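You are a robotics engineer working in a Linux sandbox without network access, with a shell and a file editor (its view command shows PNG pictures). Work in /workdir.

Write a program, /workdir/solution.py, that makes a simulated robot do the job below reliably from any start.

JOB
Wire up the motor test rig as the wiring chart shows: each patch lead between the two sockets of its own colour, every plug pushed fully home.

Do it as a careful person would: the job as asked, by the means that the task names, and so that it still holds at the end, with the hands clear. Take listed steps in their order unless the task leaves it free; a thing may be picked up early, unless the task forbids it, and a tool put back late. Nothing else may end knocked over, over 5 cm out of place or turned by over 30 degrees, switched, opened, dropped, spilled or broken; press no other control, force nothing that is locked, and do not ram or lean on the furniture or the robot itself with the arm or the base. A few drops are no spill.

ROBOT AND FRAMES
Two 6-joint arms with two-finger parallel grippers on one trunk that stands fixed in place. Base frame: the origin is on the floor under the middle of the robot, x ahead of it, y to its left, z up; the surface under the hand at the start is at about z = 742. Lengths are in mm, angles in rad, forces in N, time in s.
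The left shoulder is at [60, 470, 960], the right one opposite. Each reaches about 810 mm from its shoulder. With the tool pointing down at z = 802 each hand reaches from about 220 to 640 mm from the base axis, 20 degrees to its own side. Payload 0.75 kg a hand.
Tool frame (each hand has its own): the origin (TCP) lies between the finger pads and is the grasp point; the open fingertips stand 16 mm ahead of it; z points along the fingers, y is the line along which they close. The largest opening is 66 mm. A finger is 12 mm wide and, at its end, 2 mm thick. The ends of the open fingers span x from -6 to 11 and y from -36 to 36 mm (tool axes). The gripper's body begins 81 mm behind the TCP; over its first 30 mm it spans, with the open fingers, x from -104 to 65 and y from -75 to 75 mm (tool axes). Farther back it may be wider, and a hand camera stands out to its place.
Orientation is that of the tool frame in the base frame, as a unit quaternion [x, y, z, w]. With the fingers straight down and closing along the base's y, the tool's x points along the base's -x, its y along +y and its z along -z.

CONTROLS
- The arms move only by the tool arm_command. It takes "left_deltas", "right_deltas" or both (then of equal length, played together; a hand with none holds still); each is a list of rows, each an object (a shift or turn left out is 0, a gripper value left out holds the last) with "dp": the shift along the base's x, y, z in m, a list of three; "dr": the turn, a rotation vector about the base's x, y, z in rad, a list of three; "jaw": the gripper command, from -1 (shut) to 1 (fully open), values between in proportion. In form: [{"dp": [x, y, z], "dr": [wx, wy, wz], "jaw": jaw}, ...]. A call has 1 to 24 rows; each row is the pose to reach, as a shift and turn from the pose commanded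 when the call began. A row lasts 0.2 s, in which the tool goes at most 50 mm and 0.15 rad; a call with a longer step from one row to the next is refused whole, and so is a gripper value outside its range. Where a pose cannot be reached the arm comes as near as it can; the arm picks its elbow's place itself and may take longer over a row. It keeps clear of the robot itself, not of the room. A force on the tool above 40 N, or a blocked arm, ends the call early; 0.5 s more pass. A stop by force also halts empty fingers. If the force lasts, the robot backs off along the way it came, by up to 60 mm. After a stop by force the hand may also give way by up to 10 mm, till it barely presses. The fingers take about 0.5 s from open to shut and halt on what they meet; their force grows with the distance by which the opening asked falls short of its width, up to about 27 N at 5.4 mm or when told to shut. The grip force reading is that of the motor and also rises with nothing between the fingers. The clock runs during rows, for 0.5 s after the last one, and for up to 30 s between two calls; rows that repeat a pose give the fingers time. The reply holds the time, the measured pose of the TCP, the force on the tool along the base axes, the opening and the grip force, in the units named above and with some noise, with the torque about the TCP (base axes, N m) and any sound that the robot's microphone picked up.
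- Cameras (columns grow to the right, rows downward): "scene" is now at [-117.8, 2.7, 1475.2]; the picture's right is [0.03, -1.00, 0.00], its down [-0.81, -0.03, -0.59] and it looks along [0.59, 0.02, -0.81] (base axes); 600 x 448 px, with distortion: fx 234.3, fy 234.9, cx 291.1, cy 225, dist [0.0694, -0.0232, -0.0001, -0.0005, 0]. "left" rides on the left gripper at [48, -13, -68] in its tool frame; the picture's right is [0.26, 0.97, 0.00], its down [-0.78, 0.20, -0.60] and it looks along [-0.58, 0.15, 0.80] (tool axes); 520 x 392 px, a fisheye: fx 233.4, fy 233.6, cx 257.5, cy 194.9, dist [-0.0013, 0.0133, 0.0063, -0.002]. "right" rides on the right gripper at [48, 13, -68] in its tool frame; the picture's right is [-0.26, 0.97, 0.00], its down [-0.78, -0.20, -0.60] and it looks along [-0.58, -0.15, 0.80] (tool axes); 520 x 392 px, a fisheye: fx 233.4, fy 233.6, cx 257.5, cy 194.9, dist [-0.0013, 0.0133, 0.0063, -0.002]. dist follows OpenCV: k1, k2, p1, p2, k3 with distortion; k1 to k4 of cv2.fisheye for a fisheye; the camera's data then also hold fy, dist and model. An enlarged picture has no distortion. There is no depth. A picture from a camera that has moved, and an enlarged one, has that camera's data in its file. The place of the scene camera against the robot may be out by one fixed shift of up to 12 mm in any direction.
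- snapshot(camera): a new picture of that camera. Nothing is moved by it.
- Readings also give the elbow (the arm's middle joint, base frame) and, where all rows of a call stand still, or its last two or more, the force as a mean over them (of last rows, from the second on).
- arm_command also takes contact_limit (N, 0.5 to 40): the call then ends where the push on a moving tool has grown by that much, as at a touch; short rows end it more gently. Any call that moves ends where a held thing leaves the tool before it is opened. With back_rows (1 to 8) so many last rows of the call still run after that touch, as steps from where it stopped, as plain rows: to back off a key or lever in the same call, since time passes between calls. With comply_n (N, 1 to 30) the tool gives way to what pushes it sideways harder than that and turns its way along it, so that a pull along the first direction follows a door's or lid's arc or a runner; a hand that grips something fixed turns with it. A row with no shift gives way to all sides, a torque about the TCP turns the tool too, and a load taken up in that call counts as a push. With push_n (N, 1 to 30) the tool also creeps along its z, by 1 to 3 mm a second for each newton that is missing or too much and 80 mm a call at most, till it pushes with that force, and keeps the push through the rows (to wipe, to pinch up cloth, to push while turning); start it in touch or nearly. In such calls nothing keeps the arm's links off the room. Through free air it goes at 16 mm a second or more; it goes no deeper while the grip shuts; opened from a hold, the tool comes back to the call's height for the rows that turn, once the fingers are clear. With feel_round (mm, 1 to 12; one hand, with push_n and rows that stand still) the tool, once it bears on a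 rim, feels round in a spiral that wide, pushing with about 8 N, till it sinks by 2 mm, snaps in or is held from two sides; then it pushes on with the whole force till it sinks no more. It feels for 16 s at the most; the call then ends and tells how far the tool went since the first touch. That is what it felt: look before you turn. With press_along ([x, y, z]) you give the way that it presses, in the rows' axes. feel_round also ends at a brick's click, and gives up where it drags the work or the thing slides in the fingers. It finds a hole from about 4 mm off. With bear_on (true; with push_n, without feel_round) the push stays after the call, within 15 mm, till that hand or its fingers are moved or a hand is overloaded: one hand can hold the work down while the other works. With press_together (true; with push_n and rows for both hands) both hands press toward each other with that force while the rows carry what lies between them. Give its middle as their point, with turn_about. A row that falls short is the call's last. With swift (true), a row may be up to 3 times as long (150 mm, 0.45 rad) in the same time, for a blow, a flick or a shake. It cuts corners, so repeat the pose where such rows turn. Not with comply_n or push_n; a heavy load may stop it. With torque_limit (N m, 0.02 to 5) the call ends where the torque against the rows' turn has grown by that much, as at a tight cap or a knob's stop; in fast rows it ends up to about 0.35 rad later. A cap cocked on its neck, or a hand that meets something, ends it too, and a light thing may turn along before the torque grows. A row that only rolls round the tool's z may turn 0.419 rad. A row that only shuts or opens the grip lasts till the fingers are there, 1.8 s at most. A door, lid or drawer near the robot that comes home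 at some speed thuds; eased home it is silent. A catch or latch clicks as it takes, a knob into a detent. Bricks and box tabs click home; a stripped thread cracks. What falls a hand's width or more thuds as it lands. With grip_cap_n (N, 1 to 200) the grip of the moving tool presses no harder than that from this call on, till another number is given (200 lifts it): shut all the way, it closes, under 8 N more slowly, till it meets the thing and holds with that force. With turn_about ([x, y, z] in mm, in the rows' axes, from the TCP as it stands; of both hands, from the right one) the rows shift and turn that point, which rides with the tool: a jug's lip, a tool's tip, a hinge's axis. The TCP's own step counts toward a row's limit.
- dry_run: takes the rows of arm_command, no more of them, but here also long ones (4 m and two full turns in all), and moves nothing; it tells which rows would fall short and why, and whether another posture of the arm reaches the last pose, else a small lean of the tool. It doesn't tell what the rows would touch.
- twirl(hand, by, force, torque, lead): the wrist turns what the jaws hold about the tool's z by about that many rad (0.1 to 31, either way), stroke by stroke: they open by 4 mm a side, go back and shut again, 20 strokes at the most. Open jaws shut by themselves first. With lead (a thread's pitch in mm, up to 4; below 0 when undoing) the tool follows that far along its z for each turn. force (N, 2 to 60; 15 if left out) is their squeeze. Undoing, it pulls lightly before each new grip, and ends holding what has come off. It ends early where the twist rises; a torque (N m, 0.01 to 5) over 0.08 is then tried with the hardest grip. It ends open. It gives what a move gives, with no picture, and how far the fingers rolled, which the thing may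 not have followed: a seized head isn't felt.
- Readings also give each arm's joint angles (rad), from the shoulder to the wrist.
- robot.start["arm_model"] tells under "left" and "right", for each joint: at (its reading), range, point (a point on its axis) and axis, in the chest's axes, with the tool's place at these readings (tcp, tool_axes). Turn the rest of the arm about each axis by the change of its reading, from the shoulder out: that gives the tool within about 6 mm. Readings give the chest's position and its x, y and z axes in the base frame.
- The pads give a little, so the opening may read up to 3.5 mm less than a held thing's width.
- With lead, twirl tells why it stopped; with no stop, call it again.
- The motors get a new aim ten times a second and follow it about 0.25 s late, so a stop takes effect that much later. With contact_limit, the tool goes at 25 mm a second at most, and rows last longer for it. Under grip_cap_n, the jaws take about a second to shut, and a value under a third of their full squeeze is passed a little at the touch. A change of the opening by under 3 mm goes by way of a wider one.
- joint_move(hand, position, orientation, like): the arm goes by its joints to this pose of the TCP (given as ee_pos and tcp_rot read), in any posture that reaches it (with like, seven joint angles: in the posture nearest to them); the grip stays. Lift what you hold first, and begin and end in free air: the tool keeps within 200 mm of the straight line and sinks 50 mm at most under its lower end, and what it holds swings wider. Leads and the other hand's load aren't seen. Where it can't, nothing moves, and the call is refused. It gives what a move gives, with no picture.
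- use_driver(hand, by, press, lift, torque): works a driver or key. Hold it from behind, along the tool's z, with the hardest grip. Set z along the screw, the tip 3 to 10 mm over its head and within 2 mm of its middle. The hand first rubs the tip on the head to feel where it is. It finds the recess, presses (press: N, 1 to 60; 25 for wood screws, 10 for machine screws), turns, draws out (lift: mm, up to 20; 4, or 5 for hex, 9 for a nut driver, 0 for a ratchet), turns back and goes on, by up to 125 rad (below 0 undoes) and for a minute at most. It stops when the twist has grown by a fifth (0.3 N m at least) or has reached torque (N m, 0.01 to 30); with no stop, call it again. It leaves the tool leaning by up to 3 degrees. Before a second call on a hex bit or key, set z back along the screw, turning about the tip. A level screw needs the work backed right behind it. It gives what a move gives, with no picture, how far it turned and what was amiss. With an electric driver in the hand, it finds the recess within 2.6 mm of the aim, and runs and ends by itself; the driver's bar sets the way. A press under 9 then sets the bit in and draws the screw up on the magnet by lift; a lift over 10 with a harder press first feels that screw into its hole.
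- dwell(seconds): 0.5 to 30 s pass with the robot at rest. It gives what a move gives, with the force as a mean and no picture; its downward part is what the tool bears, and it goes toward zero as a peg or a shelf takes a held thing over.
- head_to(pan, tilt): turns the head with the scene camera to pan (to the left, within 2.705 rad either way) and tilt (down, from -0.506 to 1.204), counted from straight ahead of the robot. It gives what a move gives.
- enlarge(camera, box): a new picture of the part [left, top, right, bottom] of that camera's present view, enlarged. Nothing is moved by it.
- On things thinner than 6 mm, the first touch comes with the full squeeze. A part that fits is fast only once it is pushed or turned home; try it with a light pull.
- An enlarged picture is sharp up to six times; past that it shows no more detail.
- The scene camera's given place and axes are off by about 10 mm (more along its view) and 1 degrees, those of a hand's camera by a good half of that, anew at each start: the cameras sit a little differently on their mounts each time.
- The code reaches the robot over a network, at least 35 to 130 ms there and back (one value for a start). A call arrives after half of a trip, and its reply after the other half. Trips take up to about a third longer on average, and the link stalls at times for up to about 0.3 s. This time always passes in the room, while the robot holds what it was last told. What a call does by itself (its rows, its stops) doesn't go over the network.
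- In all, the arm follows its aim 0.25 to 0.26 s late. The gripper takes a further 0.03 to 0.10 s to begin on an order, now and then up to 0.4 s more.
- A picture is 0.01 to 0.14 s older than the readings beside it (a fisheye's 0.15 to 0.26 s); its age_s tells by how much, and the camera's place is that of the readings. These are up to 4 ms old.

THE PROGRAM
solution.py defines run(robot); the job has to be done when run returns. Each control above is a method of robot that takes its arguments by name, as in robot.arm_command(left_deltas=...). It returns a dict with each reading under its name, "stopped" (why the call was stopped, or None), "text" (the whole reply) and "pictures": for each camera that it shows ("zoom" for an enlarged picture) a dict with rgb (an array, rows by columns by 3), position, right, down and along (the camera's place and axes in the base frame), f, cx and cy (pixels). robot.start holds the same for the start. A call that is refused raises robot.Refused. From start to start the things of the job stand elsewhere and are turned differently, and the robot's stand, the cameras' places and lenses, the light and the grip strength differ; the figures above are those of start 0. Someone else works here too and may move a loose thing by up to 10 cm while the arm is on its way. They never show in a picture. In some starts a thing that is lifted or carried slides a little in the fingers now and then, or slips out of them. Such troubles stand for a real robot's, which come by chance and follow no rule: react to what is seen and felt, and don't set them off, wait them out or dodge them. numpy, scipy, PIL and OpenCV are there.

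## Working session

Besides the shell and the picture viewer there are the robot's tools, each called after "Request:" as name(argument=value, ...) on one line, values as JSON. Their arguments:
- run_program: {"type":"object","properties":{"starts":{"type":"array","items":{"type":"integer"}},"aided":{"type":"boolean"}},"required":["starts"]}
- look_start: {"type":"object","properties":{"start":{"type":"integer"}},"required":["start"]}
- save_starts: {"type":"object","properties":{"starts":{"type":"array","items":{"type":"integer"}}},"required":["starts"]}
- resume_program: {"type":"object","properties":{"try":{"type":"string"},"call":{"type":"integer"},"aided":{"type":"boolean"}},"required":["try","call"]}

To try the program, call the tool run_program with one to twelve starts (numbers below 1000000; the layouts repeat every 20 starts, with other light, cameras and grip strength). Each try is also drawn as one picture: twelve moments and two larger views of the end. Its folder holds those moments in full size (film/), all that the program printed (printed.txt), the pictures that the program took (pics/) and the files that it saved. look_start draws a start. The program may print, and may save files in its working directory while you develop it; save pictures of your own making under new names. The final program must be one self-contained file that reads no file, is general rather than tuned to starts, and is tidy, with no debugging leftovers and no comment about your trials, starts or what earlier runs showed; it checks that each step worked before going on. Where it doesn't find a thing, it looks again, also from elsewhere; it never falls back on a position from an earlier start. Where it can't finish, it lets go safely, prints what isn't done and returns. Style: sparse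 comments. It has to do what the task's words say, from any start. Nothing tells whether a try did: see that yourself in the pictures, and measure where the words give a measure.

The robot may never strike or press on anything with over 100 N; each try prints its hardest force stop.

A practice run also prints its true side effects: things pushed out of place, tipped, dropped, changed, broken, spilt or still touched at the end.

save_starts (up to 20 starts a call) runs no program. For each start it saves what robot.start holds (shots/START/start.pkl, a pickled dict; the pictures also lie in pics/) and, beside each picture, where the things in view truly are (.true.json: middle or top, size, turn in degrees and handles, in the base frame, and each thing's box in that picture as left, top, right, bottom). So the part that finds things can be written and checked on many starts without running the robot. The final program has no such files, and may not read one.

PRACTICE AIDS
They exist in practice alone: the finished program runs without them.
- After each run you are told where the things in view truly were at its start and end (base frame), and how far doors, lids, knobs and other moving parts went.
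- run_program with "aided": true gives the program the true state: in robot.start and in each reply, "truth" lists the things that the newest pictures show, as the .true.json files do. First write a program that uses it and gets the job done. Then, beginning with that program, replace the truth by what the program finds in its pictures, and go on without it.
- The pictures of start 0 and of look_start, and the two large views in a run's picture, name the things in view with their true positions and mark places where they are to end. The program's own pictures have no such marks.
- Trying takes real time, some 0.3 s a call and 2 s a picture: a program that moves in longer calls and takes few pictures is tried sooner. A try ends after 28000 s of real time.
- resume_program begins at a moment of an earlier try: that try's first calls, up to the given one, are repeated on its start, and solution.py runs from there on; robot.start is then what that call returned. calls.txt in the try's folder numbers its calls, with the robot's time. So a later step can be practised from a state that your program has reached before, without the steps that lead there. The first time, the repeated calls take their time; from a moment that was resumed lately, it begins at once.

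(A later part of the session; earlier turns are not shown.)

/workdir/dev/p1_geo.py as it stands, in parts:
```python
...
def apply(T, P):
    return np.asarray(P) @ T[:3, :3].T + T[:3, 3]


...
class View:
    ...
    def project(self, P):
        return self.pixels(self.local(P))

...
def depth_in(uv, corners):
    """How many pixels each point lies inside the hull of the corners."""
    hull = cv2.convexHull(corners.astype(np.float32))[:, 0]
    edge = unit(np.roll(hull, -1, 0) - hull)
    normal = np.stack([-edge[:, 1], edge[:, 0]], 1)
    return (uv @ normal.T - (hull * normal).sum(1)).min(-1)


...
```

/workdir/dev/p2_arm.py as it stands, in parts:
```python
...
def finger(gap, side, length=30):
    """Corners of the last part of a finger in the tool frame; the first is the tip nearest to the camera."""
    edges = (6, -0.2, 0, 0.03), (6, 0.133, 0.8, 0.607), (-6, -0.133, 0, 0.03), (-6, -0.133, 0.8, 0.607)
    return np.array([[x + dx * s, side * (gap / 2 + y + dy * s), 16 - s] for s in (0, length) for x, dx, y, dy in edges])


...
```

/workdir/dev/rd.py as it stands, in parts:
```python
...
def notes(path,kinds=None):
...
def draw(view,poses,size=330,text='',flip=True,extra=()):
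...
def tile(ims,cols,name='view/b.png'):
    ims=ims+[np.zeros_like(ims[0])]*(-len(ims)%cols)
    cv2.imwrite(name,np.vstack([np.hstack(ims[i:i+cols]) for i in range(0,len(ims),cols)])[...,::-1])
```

View /workdir/view/c1.png

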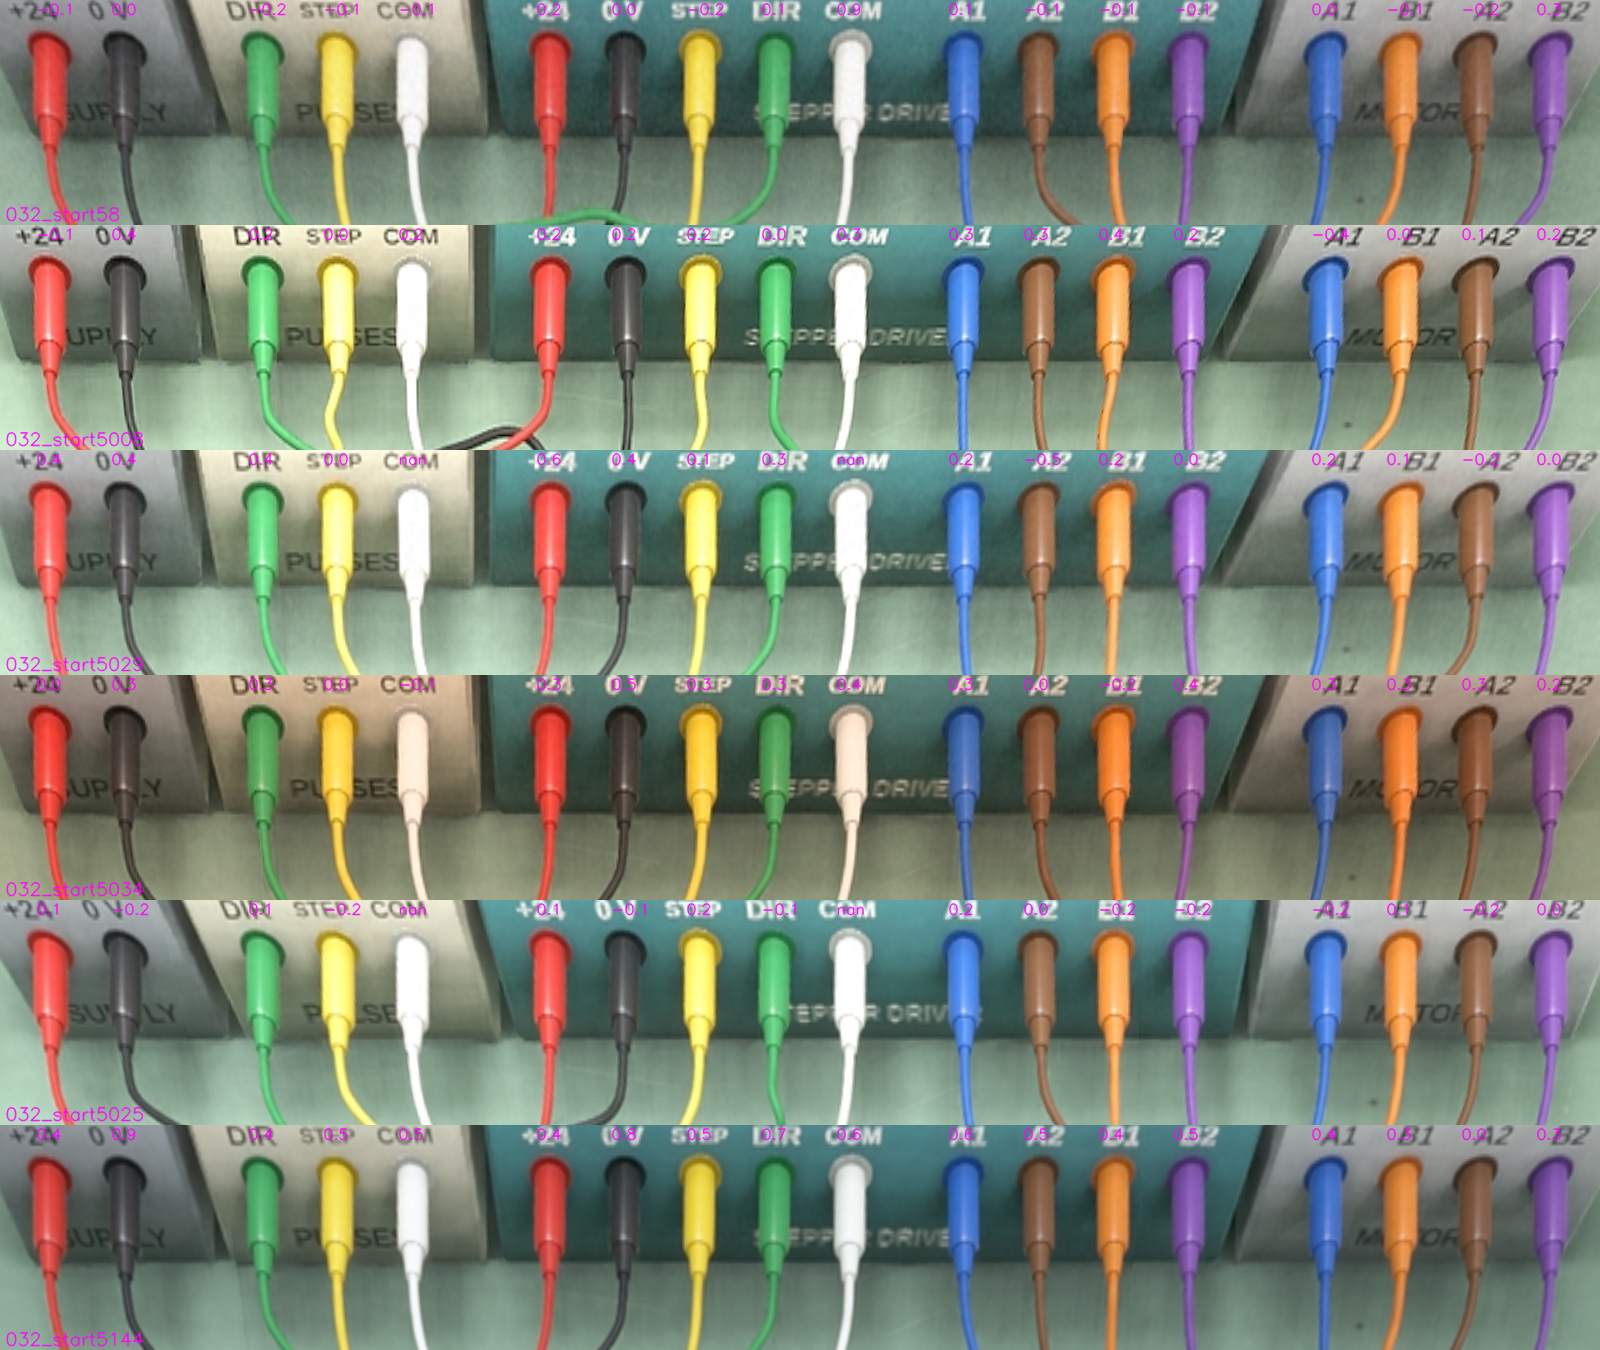

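View /workdir/view/c2.png

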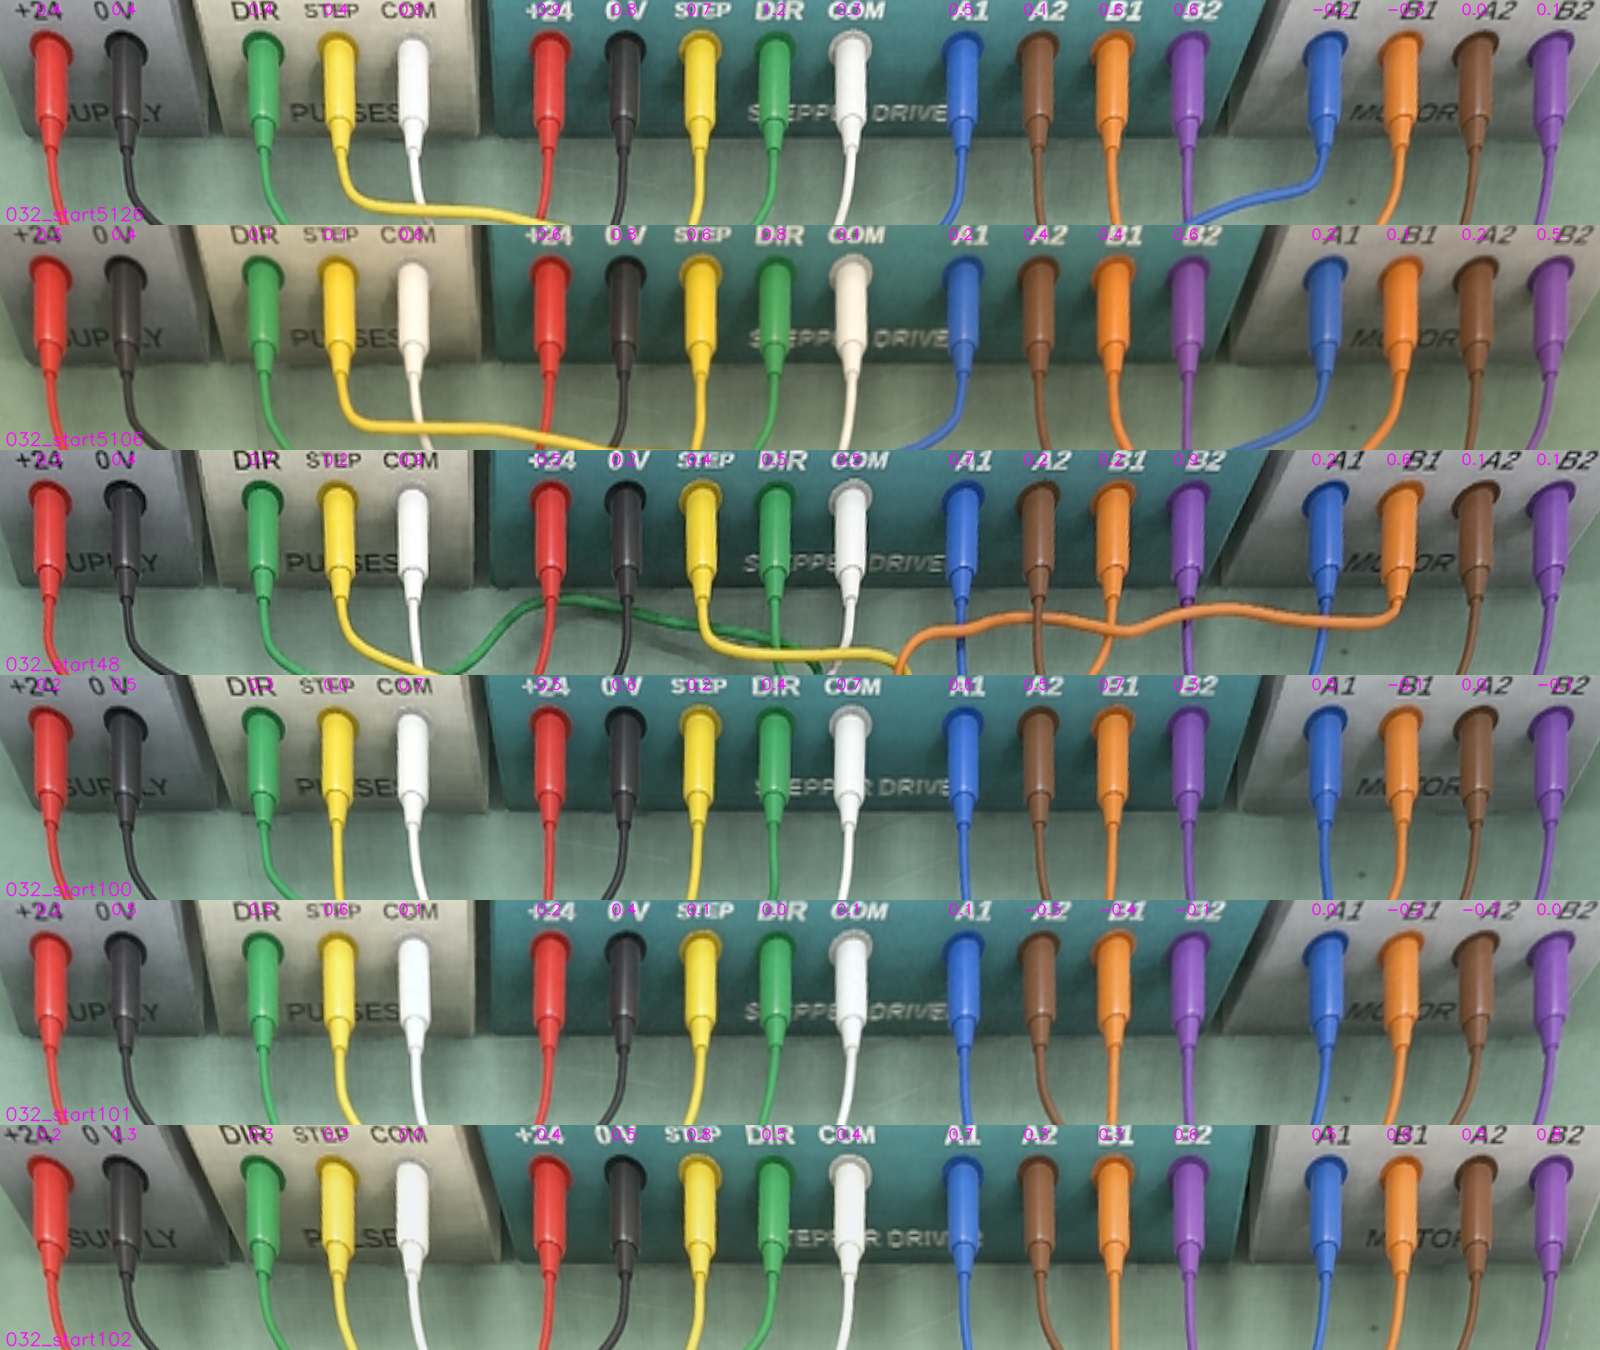

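```bash
cd /workdir && cat dev/v1.py && awk '$1>=375 && $1<=560' runs/032_start102/log.txt | grep -E "way|socket|entry|held" | cut -c1-200; echo; awk '$1>=700 && $1<=880' runs/032_start5034/log.txt | grep -vE "stands|order" | cut -c1-200 | head -70
```

```text
import sys; sys.path.insert(0,'dev')
from rd import *
# v1.py run[:t0:t1] ... : hover / held fits
ims=[]
for a in sys.argv[1:]:
    run,t0,t1=(a.split(':')+['0','9999'])[:3] if ':' in a else (a,0,9999)
    N=list(notes('runs/'+run,('hover','held','socket')))
    for i,(k,t,d) in enumerate(N):
        if k=='socket' or not float(t0)<=t<=float(t1): continue
        s=N[i+1][2] if k=='held' and i+1<len(N) and N[i+1][0]=='socket' else {}
        ims.append(draw(d['view'],[(d['seen'],(255,255,0))],400,'%s %s %.0f'%(run[-7:],k,t),extra=[s.get('found')]))
tile(ims,4)
 379.5 == way blue cost 2.0 [456.87 -42.96] 41 to 10 15.0 right 22
 398.3 held share 0.92 [ 0.64 -0.25 -0.56] [ 0.   -0.79  0.04] q [ 0.94  0.87  1.14 -0.24  0.68  1.16]
 398.3 socket None [0.34 0.01]
 402.6 entry [-5.34  0.06  0.01]
 410.8 held share 0.92 [ 0.35 -0.11 -0.38] [ 0.    0.18 -0.28] q [ 0.9   0.82  1.25 -0.13  0.52  1.09]
 410.8 socket None [0.45 0.01]
 414.8 entry [-3.65 -0.62 -0.34]
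 428.6 == way purple cost 0.9 [ 485.27 -183.57] 26 to 17 -220.0 right 15
 446.2 held share 0.94 [ 0.28 -0.23 -0.48] [ 0.   -0.03 -0.06] q [ 0.62  0.52  1.77 -0.18  0.64  0.76]
 446.2 socket None [0 0]
 450.2 entry [-4.38 -1.29 -2.86]
 462.8 == way purple cost 1.0 [ 464.57 -144.34] 22 to 13 -75.0 right 15
 479.7 held share 0.85 [ 0.55 -0.31 -0.9 ] [ 0.    0.26 -0.23] q [ 0.86  0.79  1.26 -0.24  0.9   0.99]
 479.7 socket None [0 0]
 483.8 entry [-5.23  0.5   0.23]
 491.6 held share 0.85 [ 0.24 -0.17 -0.34] [ 0.   -0.29 -0.2 ] q [ 0.86  0.78  1.28 -0.25  0.89  1.  ]
 491.6 socket None [0 0]
 495.6 entry [-3.76  0.48  0.17]
 503.1 held share 0.90 [ 0.08 -0.07 -0.2 ] [ 0.   -0.02 -0.05] q [ 0.86  0.78  1.27 -0.23  0.9   0.97]
 503.1 socket None [0.3 0. ]
 507.1 entry [-3.8  -0.15 -0.6 ]
 514.9 held share 0.92 [ 0.   -0.03 -0.01] [-0.    0.39 -0.07] q [ 0.86  0.79  1.27 -0.24  0.89  0.99]
 514.9 socket None [0 0]
 519.0 entry [-6.16 -0.12 -0.4 ]
 526.4 held share 0.90 [-0.   -0.01 -0.11] [0.   0.32 0.  ] q [ 0.86  0.78  1.27 -0.25  0.89  0.99]
 526.4 socket None [0.28 0.  ]
 530.6 entry [-4.24 -0.31 -1.08]
 538.1 held share 0.88 [-0.02  0.01 -0.02] [-0.    0.12  0.02] q [ 0.87  0.78  1.28 -0.26  0.89  1.  ]
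 538.1 socket None [0.25 0.  ]
 542.4 entry [-5.57 -0.53 -3.48]
 549.8 held share 0.92 [-0.02 -0.    0.08] [-0.   -0.05 -0.03] q [ 0.87  0.78  1.28 -0.26  0.88  1.  ]
 549.8 socket None [0 0]
 554.0 entry [-4.77 -0.22 -2.14]

 704.3 == way orange cost 1.2 [ 331.06 -194.31] 5 to 12 -204.0 right 30
 710.3 hover orange share 0.93 h -1.0 shift [ 0.91 -0.07 -0.93] [-0.02  0.23  0.24] q [ 1.16  0.26  2.34 -1.1   0.51  2.  ]
 710.3   room [9.37 0.   5.   5.  ]
 712.0   settle [-1.08  1.5  -1.03]
 713.9 down miss [ 1.02  2.1  -1.04] tip z -1.0 [-3.9 -3.1  5.7]
 715.8 shut 10.2 [ 2.57  3.82 -1.22] [-3.71 -3.92  5.92]
 716.8 drawn share 0.84 [ 3.25 -0.12  0.12] [ 0.   -2.79  0.65] q [ 1.16  0.41  2.33 -1.38  0.43  2.3 ]
 716.8 overlaid 0.00
 716.8 STOP stopped in row 10 (right hand): the held thing left the tool; the commanded pose is now the measured one
 719.3 lost 0.0
 724.6 == way orange cost 1.1 [ 325.51 -188.44] 1 to 12 -204.0 right 30
 730.4 hover orange share 0.92 h -0.7 shift [ 1.12 -0.05 -0.71] [-0.    0.16  0.11] q [ 1.2   0.29  2.29 -1.03  0.56  2.02]
 730.4   room [11.18  0.    5.    5.  ]
 732.1   settle [-2.01  0.6  -0.58]
 734.1 down miss [ 0.11 -0.86 -1.24] tip z -1.2 [-4.  -3.6  6.2]
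 736.0 shut 10.2 [ 1.22 -1.17 -1.23] [-1.84 -1.67  3.32]
 736.9 SHORT [ 275.5 -183.   761.7]
 743.8 == tug orange 5 [ 246. -151.] [-15. -37.] right 30 plug [ 331. -163.] to [ 313. -165.]
 756.2   settle [-0.03  0.03  0.55]
 758.2 down miss [-0.27  0.08 -1.23] tip z -1.2 [1.3 0.6 1.9]
 760.1 tug grip 1.9 tip z -1.6
 762.9 tugged 1.9 [-15.68 -36.17   7.09] [ 3.6  2.3 -3.6]
 773.8 == way brown cost 1.5 [ 462.13 -421.49] -41 to 11 -174.0 right 30
 780.7 hover brown share 0.97 h -1.2 shift [ 1.42 -2.53 -1.14] [-0.31 -0.35 -0.18] q [ 0.46  0.31  2.25 -1.    0.58  1.99]
 780.7   room [9.66 0.   5.   5.  ]
 782.4   settle [-0.76  0.76 -1.36]
 784.3 down miss [ 0.74  0.92 -0.45] tip z -0.4 [-7.9  0.7 11.1]
 786.2 shut 10.2 [ 1.78 -0.38 -0.26] [-6.57 -1.    6.95]
 787.2 drawn share 0.76 [ 0.81 -0.    0.12] [-0.12 -0.67 -1.16] q [ 0.47  0.45  2.23 -1.18  0.53  2.21]
 787.2 overlaid 0.01
 791.6 held share 0.91 [ 0.36 -0.2  -0.22] [ 0.    0.03 -0.4 ] q [ 0.81  0.56  1.81 -0.79  0.5   1.39]
 791.6 socket [0.   0.18 0.05] [0.84 0.6 ]
 795.6 entry [-4.27 -1.7  -0.06]
 799.1   press 11 0 [10.24 -1.49  0.29] [-0.17 -0.3   0.52] [-10.32  -1.29  -2.29] 
 800.7   press 16 0 [16.7  -1.47  0.13] [-0.36 -0.4   0.48] [-17.71  -2.34  -0.62] SNAP
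 802.5   press 2 0 [16.99 -1.14  0.14] [-0.57 -0.01 -0.02] [-8.4 -3.9  5.1] SNAP
 808.6 == way brown cost 1.2 [ 407.26 -444.5 ] -74 to 16 -349.0 right 15
 815.6 hover brown share 0.95 h -0.3 shift [ 0.54 -2.69 -0.23] [ 1.79  0.53 -0.39] q [ 0.31  0.26  2.21 -0.45  0.7   1.9 ]
 815.6   room [8.69 0.   5.   5.  ]
 817.4   settle [-0.37 -0.21 -1.73]
 819.3 down miss [-0.73  0.   -1.15] tip z -1.2 [-4.9 -0.2  5.6]
 821.2 shut 10.2 [ 0.08 -0.36 -0.96] [-1.94  0.22  3.46]
 822.2 drawn share 0.86 [ 1.22 -0.14  0.42] [-0.   -1.1   0.16] q [ 0.35  0.39  2.21 -0.52  0.59  2.03]
 822.2 overlaid 0.01
 827.6 held share 0.86 [-0.19  0.07  0.27] [-0.    0.21 -0.23] q [ 0.37  0.39  2.03 -0.21  0.49  0.49]
 827.6 socket [ 0.    0.09 -0.11] [0.92 0.5 ]
 831.7 entry [-4.33 -0.95 -0.54]
 835.2   press 11 0 [ 9.06 -0.31  0.18] [-0.03 -0.95  0.05] [-9.   -0.35 -3.85] 
 836.8   press 16 0 [16.75 -0.27  0.13] [-0.07 -1.31  0.64] [-15.27  -0.07  -4.67] SNAP
 838.5   press 2 0 [16.86 -0.29 -0.35] [-0.21 -0.13  0.3 ] [-9.5 -1.5  1.7] SNAP
 844.2 == way orange cost 1.3 [ 315.98 -177.1 ] 6 to 12 -204.0 right 30
 850.5 hover orange share 0.95 h -0.8 shift [ 0.73 -0.04 -0.77] [-0.05  0.51  0.18] q [ 1.23  0.28  2.3  -1.06  0.54  1.98]
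 850.5   room [11.54  0.    5.    1.5 ]
 851.9 SHORT [ 261.9 -171.6  800.6]
 858.1 == way orange cost 2.8 [ 317.02 -193.34] -1 to 15 -319.0 right 15
 864.6 hover orange share 0.97 h -0.5 shift [ 1.15 -0.09 -0.51] [ 0.02  1.86 -0.04] q [ 1.04  0.26  2.2  -0.45  0.58  1.36]
 864.6   room [17.12  0.    1.5   5.  ]
 866.3   settle [-0.11 -0.51 -0.22]
 868.3 down miss [ 2.23  1.66 -0.3 ] tip z -0.3 [-1.1 -1.2  2.2]
 870.2 shut 10.2 [4.24 3.22 0.29] [-1.16 -1.37  1.36]
 871.1 drawn share 0.88 [ 2.54 -0.02 -1.11] [-0.   -0.46 -1.06] q [ 1.07  0.38  2.24 -0.64  0.42  1.61]
 871.1 overlaid 0.00
 875.2 held share 0.90 [ 0.2  -0.12 -0.28] [ 0.   -0.14 -0.08] q [ 0.44  0.41  1.99 -0.23  0.5   0.56]
 875.2 socket [0.   0.18 0.03] [0.92 0.79]
 879.2 entry [-4.58 -0.19 -0.05]
```

```bash
cd /workdir && awk '$1>=1420' runs/032_start5008/log.txt | grep -vE "order" | cut -c1-230; echo; awk '$1>=450 && $1<=490' runs/032_start5106/log.txt | grep -vE "stands|order" | cut -c1-200
```

```text
1422.9 look red 1 [1.68]
1422.9 stands 4:0.4 9:0.3 2:0.2 8:0.0 1:0.4 6:0.2 7:0.1 10:0.2 14:0.4 13:0.2 17:0.2 11:0.3 16:0.1 12:0.5 15:0.1 3:-0.1 0:-0.1 proud []
1422.9 no tug red 1
1422.9 == way red cost 4.9 [362.89 -24.81] -92 to 5 -15.0 left 30
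1431.0 hover red share 0.78 h -0.3 shift [-2.53 -4.42 -0.31] [ 1.86 -0.08  0.34] q [ 0.87  0.72  1.45  0.57  0.64 -1.13]
1431.0   room [22.87  0.    1.5   3.  ]
1432.7   settle [ 0.25  0.82 -0.82]
1435.8 down miss [ 3.98 -2.54  2.26] tip z 2.3 [0.9 1.4 9.1]
1437.7 shut 10.5 [ 4.68 -3.54  3.04] [0.34 1.32 5.35]
1438.7 drawn share 0.83 [ 6.25 -0.07 -1.28] [-0.    1.47  0.09] q [ 0.88  0.79  1.46  0.64  0.54 -1.2 ]
1438.7 overlaid 0.00
1445.6 held share 0.86 [-0.07  0.11 -0.23] [-0.    0.04 -0.19] q [ 1.02  0.9   1.15 -0.56  0.64  1.46]
1445.6 socket [0.   0.47 0.18] [0.91 0.74]
1449.7 entry [-3.18 -0.53  0.48]
1453.3   press 11 0 [9.38 2.1  2.65] [ 0.04 -0.48 -0.38] [-6.96 -3.8  -5.16] 
1454.8   press 16 0 [14.86  0.98  2.07] [ 0.38 -0.62  0.09] [-23.47   9.73   2.86] 
1454.8 STOP stopped in row 4 (left hand): the arm was blocked; the commanded pose is now the measured one
1456.1   press 21 0 [17.68 -0.33  0.6 ] [ 0.7  -0.7  -0.66] [-28.47  11.44   2.31] SNAP
1457.2   press 2 0 [17.59  0.03  0.28] [ 0.12 -0.    0.03] [-6.1  4.9 -0.3] SNAP
1464.2 stands 4:4.6 9:0.3 2:0.2 8:0.0 1:0.4 6:0.5 7:0.2 10:0.2 14:0.5 13:0.2 17:0.2 11:0.3 16:0.1 12:0.5 15:0.0 3:0.0 0:-0.1 5:0.1 proud [4, 6, 14]
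1464.2 == again 4 4.600000000000005 0.34920262014522524 left
1471.4   settle [-1.55 -1.56 -1.29]
1472.5   settle [-1.32 -2.61 -0.6 ]
1473.7   settle [1.73 1.39 0.17]
1476.8 down miss [ 1.69 -1.58  0.62] tip z 37.2 [-2.7  3.   1.5]
1478.8 shut 10.2 [ 1.57 -1.1   0.82] [-4.6   5.04  1.69]
1480.7   press 11 0 [12.    0.44 -0.27] [ 0.28  0.26 -0.17] [-15.58   1.26   4.39] 
1482.3   press 16 0 [12.14  0.43 -0.08] [ 0.28  0.12 -0.17] [-27.66  10.45   3.78] 
1482.3 STOP stopped in row 4 (left hand): the arm was blocked; the commanded pose is now the measured one
1483.7   press 21 0 [11.99  0.18 -0.14] [0.47 0.26 0.  ] [-32.48  12.22   4.79] 
1484.8   press 2 0 [11.89  0.37 -0.01] [ 0.14  0.   -0.08] [ 2.2 -6.5 -2.1] 
1491.3 stands 4:4.6 9:0.4 2:0.1 8:0.0 1:0.4 6:0.5 7:0.2 10:0.3 14:0.5 13:0.2 17:0.2 11:0.3 16:0.1 12:0.5 15:0.1 3:0.0 0:-0.1 5:0.2 proud [4, 6, 14]
1491.3 == again 4 4.600000000000005 0.34920262014522524 left
1498.5   settle [ 0.14 -1.67 -1.44]
1499.7   settle [-1.25 -0.67 -0.36]
1501.6 down miss [ 0.86  0.69 -2.75] tip z 33.8 [-6.3  7.   1.9]
1503.5 shut 10.2 [ 2.07 -0.41 -3.27] [-4.1   4.3   0.87]
1505.5   press 11 0 [12.14 -0.02 -0.08] [ 0.48  0.12 -0.47] [-20.87   9.3    3.69] 
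1507.0   press 16 0 [12.61  0.03 -0.11] [ 0.28 -0.13 -0.17] [-23.16   4.71   3.49] 
1507.0 STOP stopped in row 4 (left hand): the arm was blocked; the commanded pose is now the measured one
1508.4   press 21 0 [12.46 -0.85 -0.79] [ 0.78  0.01 -0.74] [-34.24  11.51   3.7 ] 
1509.6   press 2 0 [12.41 -0.57 -0.7 ] [ 0.03 -0.03 -0.11] [ 4.5 -9.1 -1.4] 
1516.0 stands 4:5.9 9:0.4 2:0.2 8:0.0 1:0.4 6:0.5 7:0.2 10:0.3 14:0.1 13:0.2 17:0.2 11:0.3 16:0.1 12:0.5 15:0.1 3:0.0 0:-0.1 5:0.1 proud [4, 6]
1516.0 == again 4 5.900000000000007 0.34920262014522524 left
1523.2   settle [ 0.36 -1.27 -1.41]
1524.5   settle [-1.95 -1.21 -0.67]
1525.6   settle [-1.37  0.57  1.23]
1527.6 down miss [ 0.9  -1.06 -0.64] tip z 35.9 [-4.7  6.   2.4]
1529.5 shut 10.2 [ 2.47 -1.36  0.65] [-3.56  3.46  2.88]
1529.5 STOP stopped in row 10 (left hand): the held thing left the tool; the commanded pose is now the measured one
1538.9 stands 4:6.4 9:0.3 2:0.2 8:-0.1 1:0.4 6:0.5 7:0.2 10:0.3 14:0.1 13:0.2 17:0.2 11:0.3 16:0.1 12:0.5 15:0.1 3:0.0 0:-0.1 5:0.1 proud [4, 6]
1538.9 == again 4 6.4000000000000075 0.34920262014522524 left
1545.7   settle [ 0.41 -1.82 -1.11]
1546.8   settle [-0.01 -0.62  0.24]
1548.8 down miss [-0.21  0.91 -2.85] tip z 33.7 [-5.7  7.6  1.3]
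1550.7 shut 10.2 [ 0.32 -0.21 -2.36] [-4.27  4.6   2.14]
1552.7   press 11 0 [14.21  0.15  0.21] [ 0.04 -0.47 -0.57] [-15.33   6.03   1.64] 
1554.2   press 16 0 [16.36 -0.14  0.2 ] [ 0.2  -0.46 -0.77] [-24.66   7.47   2.69] 
1554.2 STOP stopped in row 5 (left hand): the arm was blocked; the commanded pose is now the measured one
1555.6   press 21 0 [16.15 -0.57 -0.06] [ 0.28 -0.35 -0.63] [-29.37   7.89   2.91] 
1556.8   press 2 0 [16.13 -0.38  0.03] [ 0.09 -0.35 -0.33] [-3.9  1.8  3.5] 
1563.8 stands 4:0.2 9:0.3 2:0.1 8:-0.1 1:0.4 6:0.5 7:0.2 10:0.3 14:0.1 13:0.2 17:0.2 11:0.3 16:0.1 12:0.5 15:0.1 3:0.0 0:-0.1 5:0.2 proud [6]
1563.8 == again 6 0.5000000000000018 0.0 right
1570.9   settle [ 0.04 -0.61 -0.76]
1572.9 down miss [ 3.16 -1.04 -1.89] tip z 34.7 [-5.5 -5.5  3.1]
1574.8 shut 10.8 [ 5.61  0.07 -0.9 ] [-5.62 -5.83  1.83]
1576.8   press 11 0 [16.36  0.67 -0.46] [-0.25  0.1   0.39] [-22.68  -9.99   4.24] 
1578.3   press 16 0 [16.36  0.6  -0.45] [-0.21  0.1   0.28] [-19.65  -0.93  -3.99] 
1579.9   press 21 0 [17.01  0.5  -0.22] [-0.17 -0.23  0.18] [-19.53   5.38  -4.27] 
1579.9 STOP stopped in row 3 (right hand): the arm was blocked; the commanded pose is now the measured one
1581.1   press 26 0 [16.83  0.43  0.62] [-0.38 -0.13  0.47] [-3.5 -2.9 -1.5] 
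1582.2   press 2 0 [17.06  0.44  0.35] [-0.21 -0.01  0.28] [-4.8  0.4  4.7] 
1588.8 stands 4:0.2 9:0.4 2:0.1 8:0.0 1:0.4 6:0.1 7:0.2 10:0.2 14:0.5 13:0.2 17:0.2 11:0.4 16:0.1 12:0.4 15:0.1 3:0.0 0:-0.1 5:0.1 proud [14]
1588.8 == again 14 0.5000000000000018 0.6 right
1594.1   settle [-1.72 -0.23 -1.2 ]
1596.1 down miss [ 1.01 -0.37 -1.23] tip z 35.3 [-4.3 -1.7  2.3]
1598.0 shut 10.2 [ 2.9   0.03 -0.35] [-4.15 -0.31  1.59]
1600.0   press 11 0 [16.1   0.15 -0.34] [-0.13  0.11  0.09] [-18.08  -0.63   1.31] 
1601.5   press 16 0 [16.21  0.42 -0.4 ] [-0.12 -0.12  0.11] [-14.27   2.27  -0.71] 
1603.1   press 21 0 [16.31  0.68 -0.3 ] [-0.04 -0.11  0.35] [-23.14   0.91  -4.45] 
1604.7   press 26 0 [16.72  0.89  0.16] [ 0.11 -0.22  0.14] [-28.48   0.19  -4.94] 
1606.8   press 2 0 [16.9   0.31  0.68] [ 0.13 -0.11 -0.1 ] [-7.9 -1.2  1.4] 
1611.9 stands 4:0.2 9:0.3 2:0.2 8:0.0 1:0.4 6:0.2 7:0.2 10:0.3 14:-0.4 13:0.2 17:0.2 11:0.3 16:0.1 12:0.4 15:0.0 3:0.0 0:-0.1 5:0.2 proud []

 451.6 look brown 2 [1.87]
 451.6 == way red cost 0.7 [305.46 191.52] 26 to 0 227.0 left 30
 459.5 hover red share 0.92 h -2.3 shift [ 1.73  1.3  -2.29] [-0.06  0.13  0.14] q [ 1.26  0.41  2.06 -0.71  0.91  2.15]
 459.5   room [7.56 0.   5.   5.  ]
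 461.1   settle [ 0.71 -0.1  -0.3 ]
 463.1 down miss [-0.44 -0.24 -0.49] tip z -0.5 [-1.3  3.2  2.3]
 465.2 shut 9.9 [-0.11 -0.62 -0.47] [-1.34  1.82  2.06]
 466.2 SHORT [263.4 173.6 765.7]
 473.4 look brown 2 [1.86]
 473.4 == way red cost 0.7 [300.06 179.37] 25 to 0 227.0 left 30
 481.3 hover red share 0.93 h -2.2 shift [ 1.63  1.48 -2.12] [-0.19  0.41  0.2 ] q [ 1.29  0.42  2.02 -0.7   0.93  2.15]
 481.3   room [7.88 0.   5.   5.  ]
 482.6 SHORT [258.8 160.8 799.6]
 489.2 look brown 2 [1.87]
 489.2 == tug red 4 [240.  83.] [-15.  37.] left 30 plug [341.  85.] to [321.  89.]
```

```bash
cd /workdir && python3 dev/v1.py 032_start102:395:500 && cp view/b.png view/c1.png && cat dev/m4.py && python3 dev/m4.py runs/032_* | cut -c1-330 | grep -i "reach" | head -30
```

```text
import sys; sys.path.insert(0,'dev')
from rd import *
import glob,re
s=pickle.load(open('shots/58/start.pkl','rb'))
G={h:Geometry(s,h) for h in ('left','right')}
low=[]
for p in sorted(glob.glob('runs/0*/notes.pkl')):
    r=p.split('/')[1]
    if int(r[:3])<15: continue
    for k,t,d in notes('runs/'+r,('move',)):
        w=apply(d['read'],G[d['hand']].wrist)
        if 'out of reach' in d['reply']['text'] or d['reply']['stopped']:
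            print(r,t,w,d['read'][:3,3],len(d['rows']),d['reply']['stopped'],[l for l in d['reply']['text'].split('\n') if 'reach' in l], [k for k in d['reply'] if 'reach' in k])
        elif w[2]<1000: low.append(w)
low=np.array(low); i=np.argsort(low[:,0])[:30]; print(low[i])
print(G['left'].wrist)
015_start27 646.7 [193.97 120.87 950.58] [271.5 119.1 766.5] 2 None ["left hand out of reach, approached as far as the arm can: row 1 (row 1: the arm would meet the robot's body; short by 6.0 mm and 0.0 rad)"] ['left hand out of reach, approached as far as the arm can']
016_start29 678.7 [ 216.65 -268.5   965.97] [ 240.2 -256.3  768. ] 2 None ["right hand out of reach, approached as far as the arm can: row 2 (row 2: the arm would meet the robot's body; short by 4.0 mm and 0.0 rad)"] ['right hand out of reach, approached as far as the arm can']
016_start29 679.5 [ 216.55 -268.6   965.97] [ 240.1 -256.4  768. ] 2 None ["right hand out of reach, approached as far as the arm can: row 1 (row 1: the arm would meet the robot's body; short by 6.0 mm and 0.0 rad)"] ['right hand out of reach, approached as far as the arm can']
016_start44 76.7 [206.33 -32.23 955.51] [267.1 -24.3 765.4] 2 None ["left hand out of reach, approached as far as the arm can: row 1 (row 1: the arm would meet the robot's body; short by 6.0 mm and 0.0 rad)"] ['left hand out of reach, approached as far as the arm can']
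017_start32 462.0 [ 218.08 -250.23  963.62] [ 245.1 -233.7  766.4] 2 None ["right hand out of reach, approached as far as the arm can: row 2 (row 2: the arm would meet the robot's body; short by 6.0 mm and 0.0 rad)"] ['right hand out of reach, approached as far as the arm can']
017_start32 462.8 [ 217.98 -250.33  963.62] [ 245.  -233.8  766.4] 2 None ["right hand out of reach, approached as far as the arm can: row 1 (row 1: the arm would meet the robot's body; short by 4.0 mm and 0.0 rad)"] ['right hand out of reach, approached as far as the arm can']
017_start64 78.2 [205.99 -33.46 958.37] [266.1 -30.6 767.9] 2 None ["left hand out of reach, approached as far as the arm can: row 2 (row 2: the arm would meet the robot's body; short by 4.0 mm and 0.0 rad)"] ['left hand out of reach, approached as far as the arm can']
018_start41 81.3 [177.6  -73.56 946.17] [277.3 -59.  773.7] 4 None ["right hand out of reach, approached as far as the arm can: row 1 (row 1: the arm would meet the robot's body; short by 4.0 mm and 0.0 rad)"] ['right hand out of reach, approached as far as the arm can']
018_start42 357.7 [209.39  -9.64 959.54] [257.4   1.9 766. ] 2 None ["right hand out of reach, approached as far as the arm can: row 2 (row 2: the arm would meet the robot's body; short by 3.0 mm and 0.0 rad)"] ['right hand out of reach, approached as far as the arm can']
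018_start49 749.4 [ 217.16 -278.22  965.13] [ 241.8 -269.7  767.1] 2 None ["right hand out of reach, approached as far as the arm can: row 2 (row 2: the arm would meet the robot's body; short by 3.0 mm and 0.0 rad)"] ['right hand out of reach, approached as far as the arm can']
018_start50 905.6 [164.89  25.07 936.39] [268.3  59.5 769. ] 2 None ["left hand out of reach, approached as far as the arm can: row 2 (row 2: the arm would meet the robot's body; short by 4.0 mm and 0.0 rad)"] ['left hand out of reach, approached as far as the arm can']
022_start52 626.6 [ 215.47 -152.4   966.28] [ 239.7 -134.8  768.8] 2 None ["right hand out of reach, approached as far as the arm can: row 2 (row 2: the arm would meet the robot's body; short by 6.0 mm and 0.0 rad)"] ['right hand out of reach, approached as far as the arm can']
022_start52 627.4 [ 215.47 -152.1   966.18] [ 239.7 -134.5  768.7] 2 None ["right hand out of reach, approached as far as the arm can: row 1 (row 1: the arm would meet the robot's body; short by 5.0 mm and 0.0 rad)"] ['right hand out of reach, approached as far as the arm can']
022_start58 1024.8 [ 173.28 -102.22  945.48] [277.9 -87.1 776. ] 16 None ["right hand out of reach, approached as far as the arm can: row 1 (row 1: the arm would meet the robot's body; short by 4.0 mm and 0.0 rad)"] ['right hand out of reach, approached as far as the arm can']
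022_start84 767.6 [ 217.28 -236.57  963.99] [ 243.4 -222.   766.5] 2 None ["right hand out of reach, approached as far as the arm can: row 1 (row 1: the arm would meet the robot's body; short by 4.0 mm and 0.0 rad)"] ['right hand out of reach, approached as far as the arm can']
032_start102 335.5 [199.84 -17.86 950.49] [269.9  -6.2 763.8] 2 None ["right hand out of reach, approached as far as the arm can: row 1 (row 1: the arm would meet the robot's body; short by 9.0 mm and 0.017 rad)"] ['right hand out of reach, approached as far as the arm can']
032_start5025 536.5 [201.84 -23.81 951.55] [266.4  -9.1 763.1] 2 None ["right hand out of reach, approached as far as the arm can: row 2 (row 2: the arm would meet the robot's body; short by 11.0 mm and 0.0 rad)"] ['right hand out of reach, approached as far as the arm can']
032_start5029 499.4 [279.93 -69.14 898.17] [ 380.1 -173.6  760.5] 7 None ['left hand out of reach, approached as far as the arm can: row 6 (row 6: joint 2 at its end (1 is at the shoulder); short by 3.0 mm and 0.0 rad)'] ['left hand out of reach, approached as far as the arm can']
032_start5034 736.9 [ 175.4 -190.3  934.4] [ 275.5 -183.   761.7] 2 None ["right hand out of reach, approached as far as the arm can: row 2 (row 2: the arm would meet the robot's body; short by 7.0 mm and 0.0 rad)"] ['right hand out of reach, approached as far as the arm can']
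032_start5034 851.9 [ 162.05 -188.91  972.73] [ 261.9 -171.6  800.6] 5 None ["right hand out of reach, approached as far as the arm can: row 1 (row 1: the arm would meet the robot's body; short by 3.0 mm and 0.0 rad)"] ['right hand out of reach, approached as far as the arm can']
032_start5106 466.2 [170.49 127.2  936.33] [263.4 173.6 765.7] 2 None ["left hand out of reach, approached as far as the arm can: row 2 (row 2: the arm would meet the robot's body; short by 6.0 mm and 0.0 rad)"] ['left hand out of reach, approached as far as the arm can']
032_start5106 482.6 [164.21 117.2  970.04] [258.8 160.8 799.6] 5 None ["left hand out of reach, approached as far as the arm can: row 2 (row 2: the arm would meet the robot's body; short by 15.0 mm and 0.0 rad)"] ['left hand out of reach, approached as far as the arm can']
032_start5144 78.5 [204.28 -35.99 956.73] [265.3 -24.1 766.9] 2 None ["left hand out of reach, approached as far as the arm can: row 1 (row 1: the arm would meet the robot's body; short by 4.0 mm and 0.0 rad)"] ['left hand out of reach, approached as far as the arm can']
032_start5144 706.9 [ 218.73 -266.2   963.61] [ 243.4 -252.1  765.9] 2 None ["right hand out of reach, approached as far as the arm can: row 1 (row 1: the arm would meet the robot's body; short by 6.0 mm and 0.0 rad)"] ['right hand out of reach, approached as far as the arm can']
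```

View /workdir/view/c1.png

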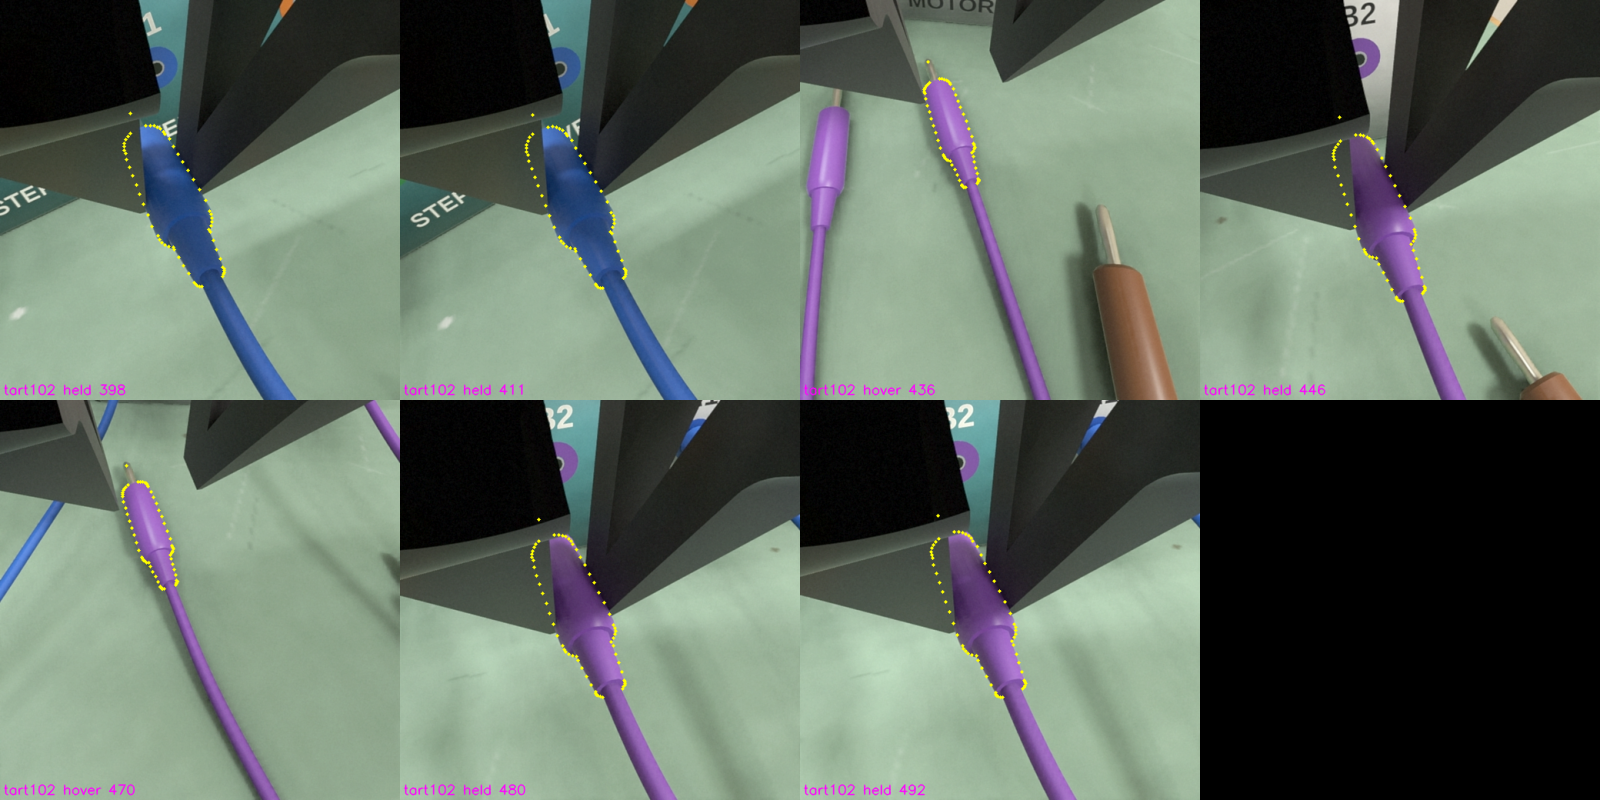

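```bash
cd /workdir && grep mount runs/032_*/log.txt | cut -c1-100; grep -c "socket None" runs/022_*/log.txt runs/032_*/log.txt | tr '\n' ' '; cat > dev/n4.py <<'E'
import sys; sys.path.insert(0,'dev')
from rd import *
ims=[]
for a in sys.argv[1:]:
    run,t0,t1=a.split(':')
    N=list(notes('runs/'+run,('held','socket')))
    for i,(k,t,d) in enumerate(N):
        if k!='held' or not float(t0)<=t<=float(t1): continue
        s=N[i+1][2]; v=d['view']; im=np.clip(255*(v.rgb/255.)**0.6,0,255).astype(np.uint8).copy()
        for side in (1,-1):
            h=cv2.convexHull(v.project(apply(v.tool,finger(d['gap'],side,48))).astype(np.float32)).astype(np.int32)
            cv2.polylines(im,[h],True,(255,0,0),1)
        cv2.drawMarker(im,tuple(map(int,v.project(s['socket']))),(0,255,255),0,14,1)
        eye=v.T[:3,3]; S=s['socket']
        sh=[eye+(P-eye)*((S[0]-eye[0])/(P[:,0]-eye[0]))[:,None] for P in (apply(v.tool,finger(d['gap'],side,48)) for side in (1,-1))]
        room=[-depth_in(S[1:],x[:,1:]) for x in sh]
        v.rgb=im; ims.append(draw(v,[],400,'%s %.0f room %.1f %.1f %s'%(run[-7:],t,*room,s['found'] is not None)))
tile(ims,4)
E
python3 dev/n4.py 032_start102:90:480 
```

```text
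runs/032_start100/log.txt:  11.3 left mount [-1.94  1.05 -8.46] 260
runs/032_start100/log.txt:  36.7 right mount [-1.04 -5.62  4.91] 260
runs/032_start101/log.txt:  11.2 left mount [-3.47 -0.48  9.04] 260
runs/032_start101/log.txt:  34.5 right mount [  3.26  -0.47 -11.14] 260
runs/032_start102/log.txt:  10.3 left mount [-5.78 -8.93  5.21] 260
runs/032_start102/log.txt:  34.6 right mount [-10.73   4.16   3.62] 260
runs/032_start48/log.txt:  10.5 left mount [ 1.66  3.82 -7.32] 260
runs/032_start48/log.txt:  34.1 right mount [ 0.66  0.46 -3.36] 260
runs/032_start5008/log.txt:  10.7 left mount [ -4.75   2.45 -14.4 ] 260
runs/032_start5008/log.txt:  33.9 right mount [-4.47  3.09  3.74] 260
runs/032_start5025/log.txt:  10.9 left mount [-4.7   3.74  6.09] 260
runs/032_start5025/log.txt:  36.0 right mount [-4.48 -6.2   5.51] 260
runs/032_start5029/log.txt:  14.9 left mount [-2.19  0.69 -0.32] 140
runs/032_start5029/log.txt:  38.8 right mount [-0.52  1.73 -2.1 ] 260
runs/032_start5034/log.txt:  10.8 left mount [ 0.96  1.03 -3.41] 260
runs/032_start5034/log.txt:  33.9 right mount [-4.75 -2.9   2.67] 260
runs/032_start5106/log.txt:  15.8 left mount [ 2.89  1.82 -4.02] 140
runs/032_start5106/log.txt:  41.0 right mount [-10.35  -0.85   5.08] 260
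runs/032_start5126/log.txt:  15.5 left mount [-1.4  -1.64 -2.19] 140
runs/032_start5126/log.txt:  39.9 right mount [-1.09 -1.76 -2.41] 260
runs/032_start5144/log.txt:  10.6 left mount [-1.22  2.32  7.42] 260
runs/032_start5144/log.txt:  33.8 right mount [-5.88  2.17 -0.5 ] 260
runs/032_start58/log.txt:  11.0 left mount [-2.7   2.96  5.83] 260
runs/032_start58/log.txt:  36.0 right mount [-4.4   1.75  6.47] 260
runs/022_start51/log.txt:9 runs/022_start52/log.txt:0 runs/022_start53/log.txt:0 runs/022_start54/log.txt:0 runs/022_start55/log.txt:0 runs/022_start56/log.txt:0 runs/022_start57/log.txt:0 runs/022_start58/log.txt:0 runs/022_start59/log.txt:0 runs/022_start66/log.txt:0 runs/022_start68/log.txt:0 runs/022_start84/log.txt:0 runs/032_start100/log.txt:0 runs/032_start101/log.txt:0 runs/032_start102/log.txt:25 runs/032_start48/log.txt:0 runs/032_start5008/log.txt:0 runs/032_start5025/log.txt:0 runs/032_start5029/log.txt:0 runs/032_start5034/log.txt:0 runs/032_start5106/log.txt:0 runs/032_start5126/log.txt:0 runs/032_start5144/log.txt:0 runs/032_start58/log.txt:0 
```

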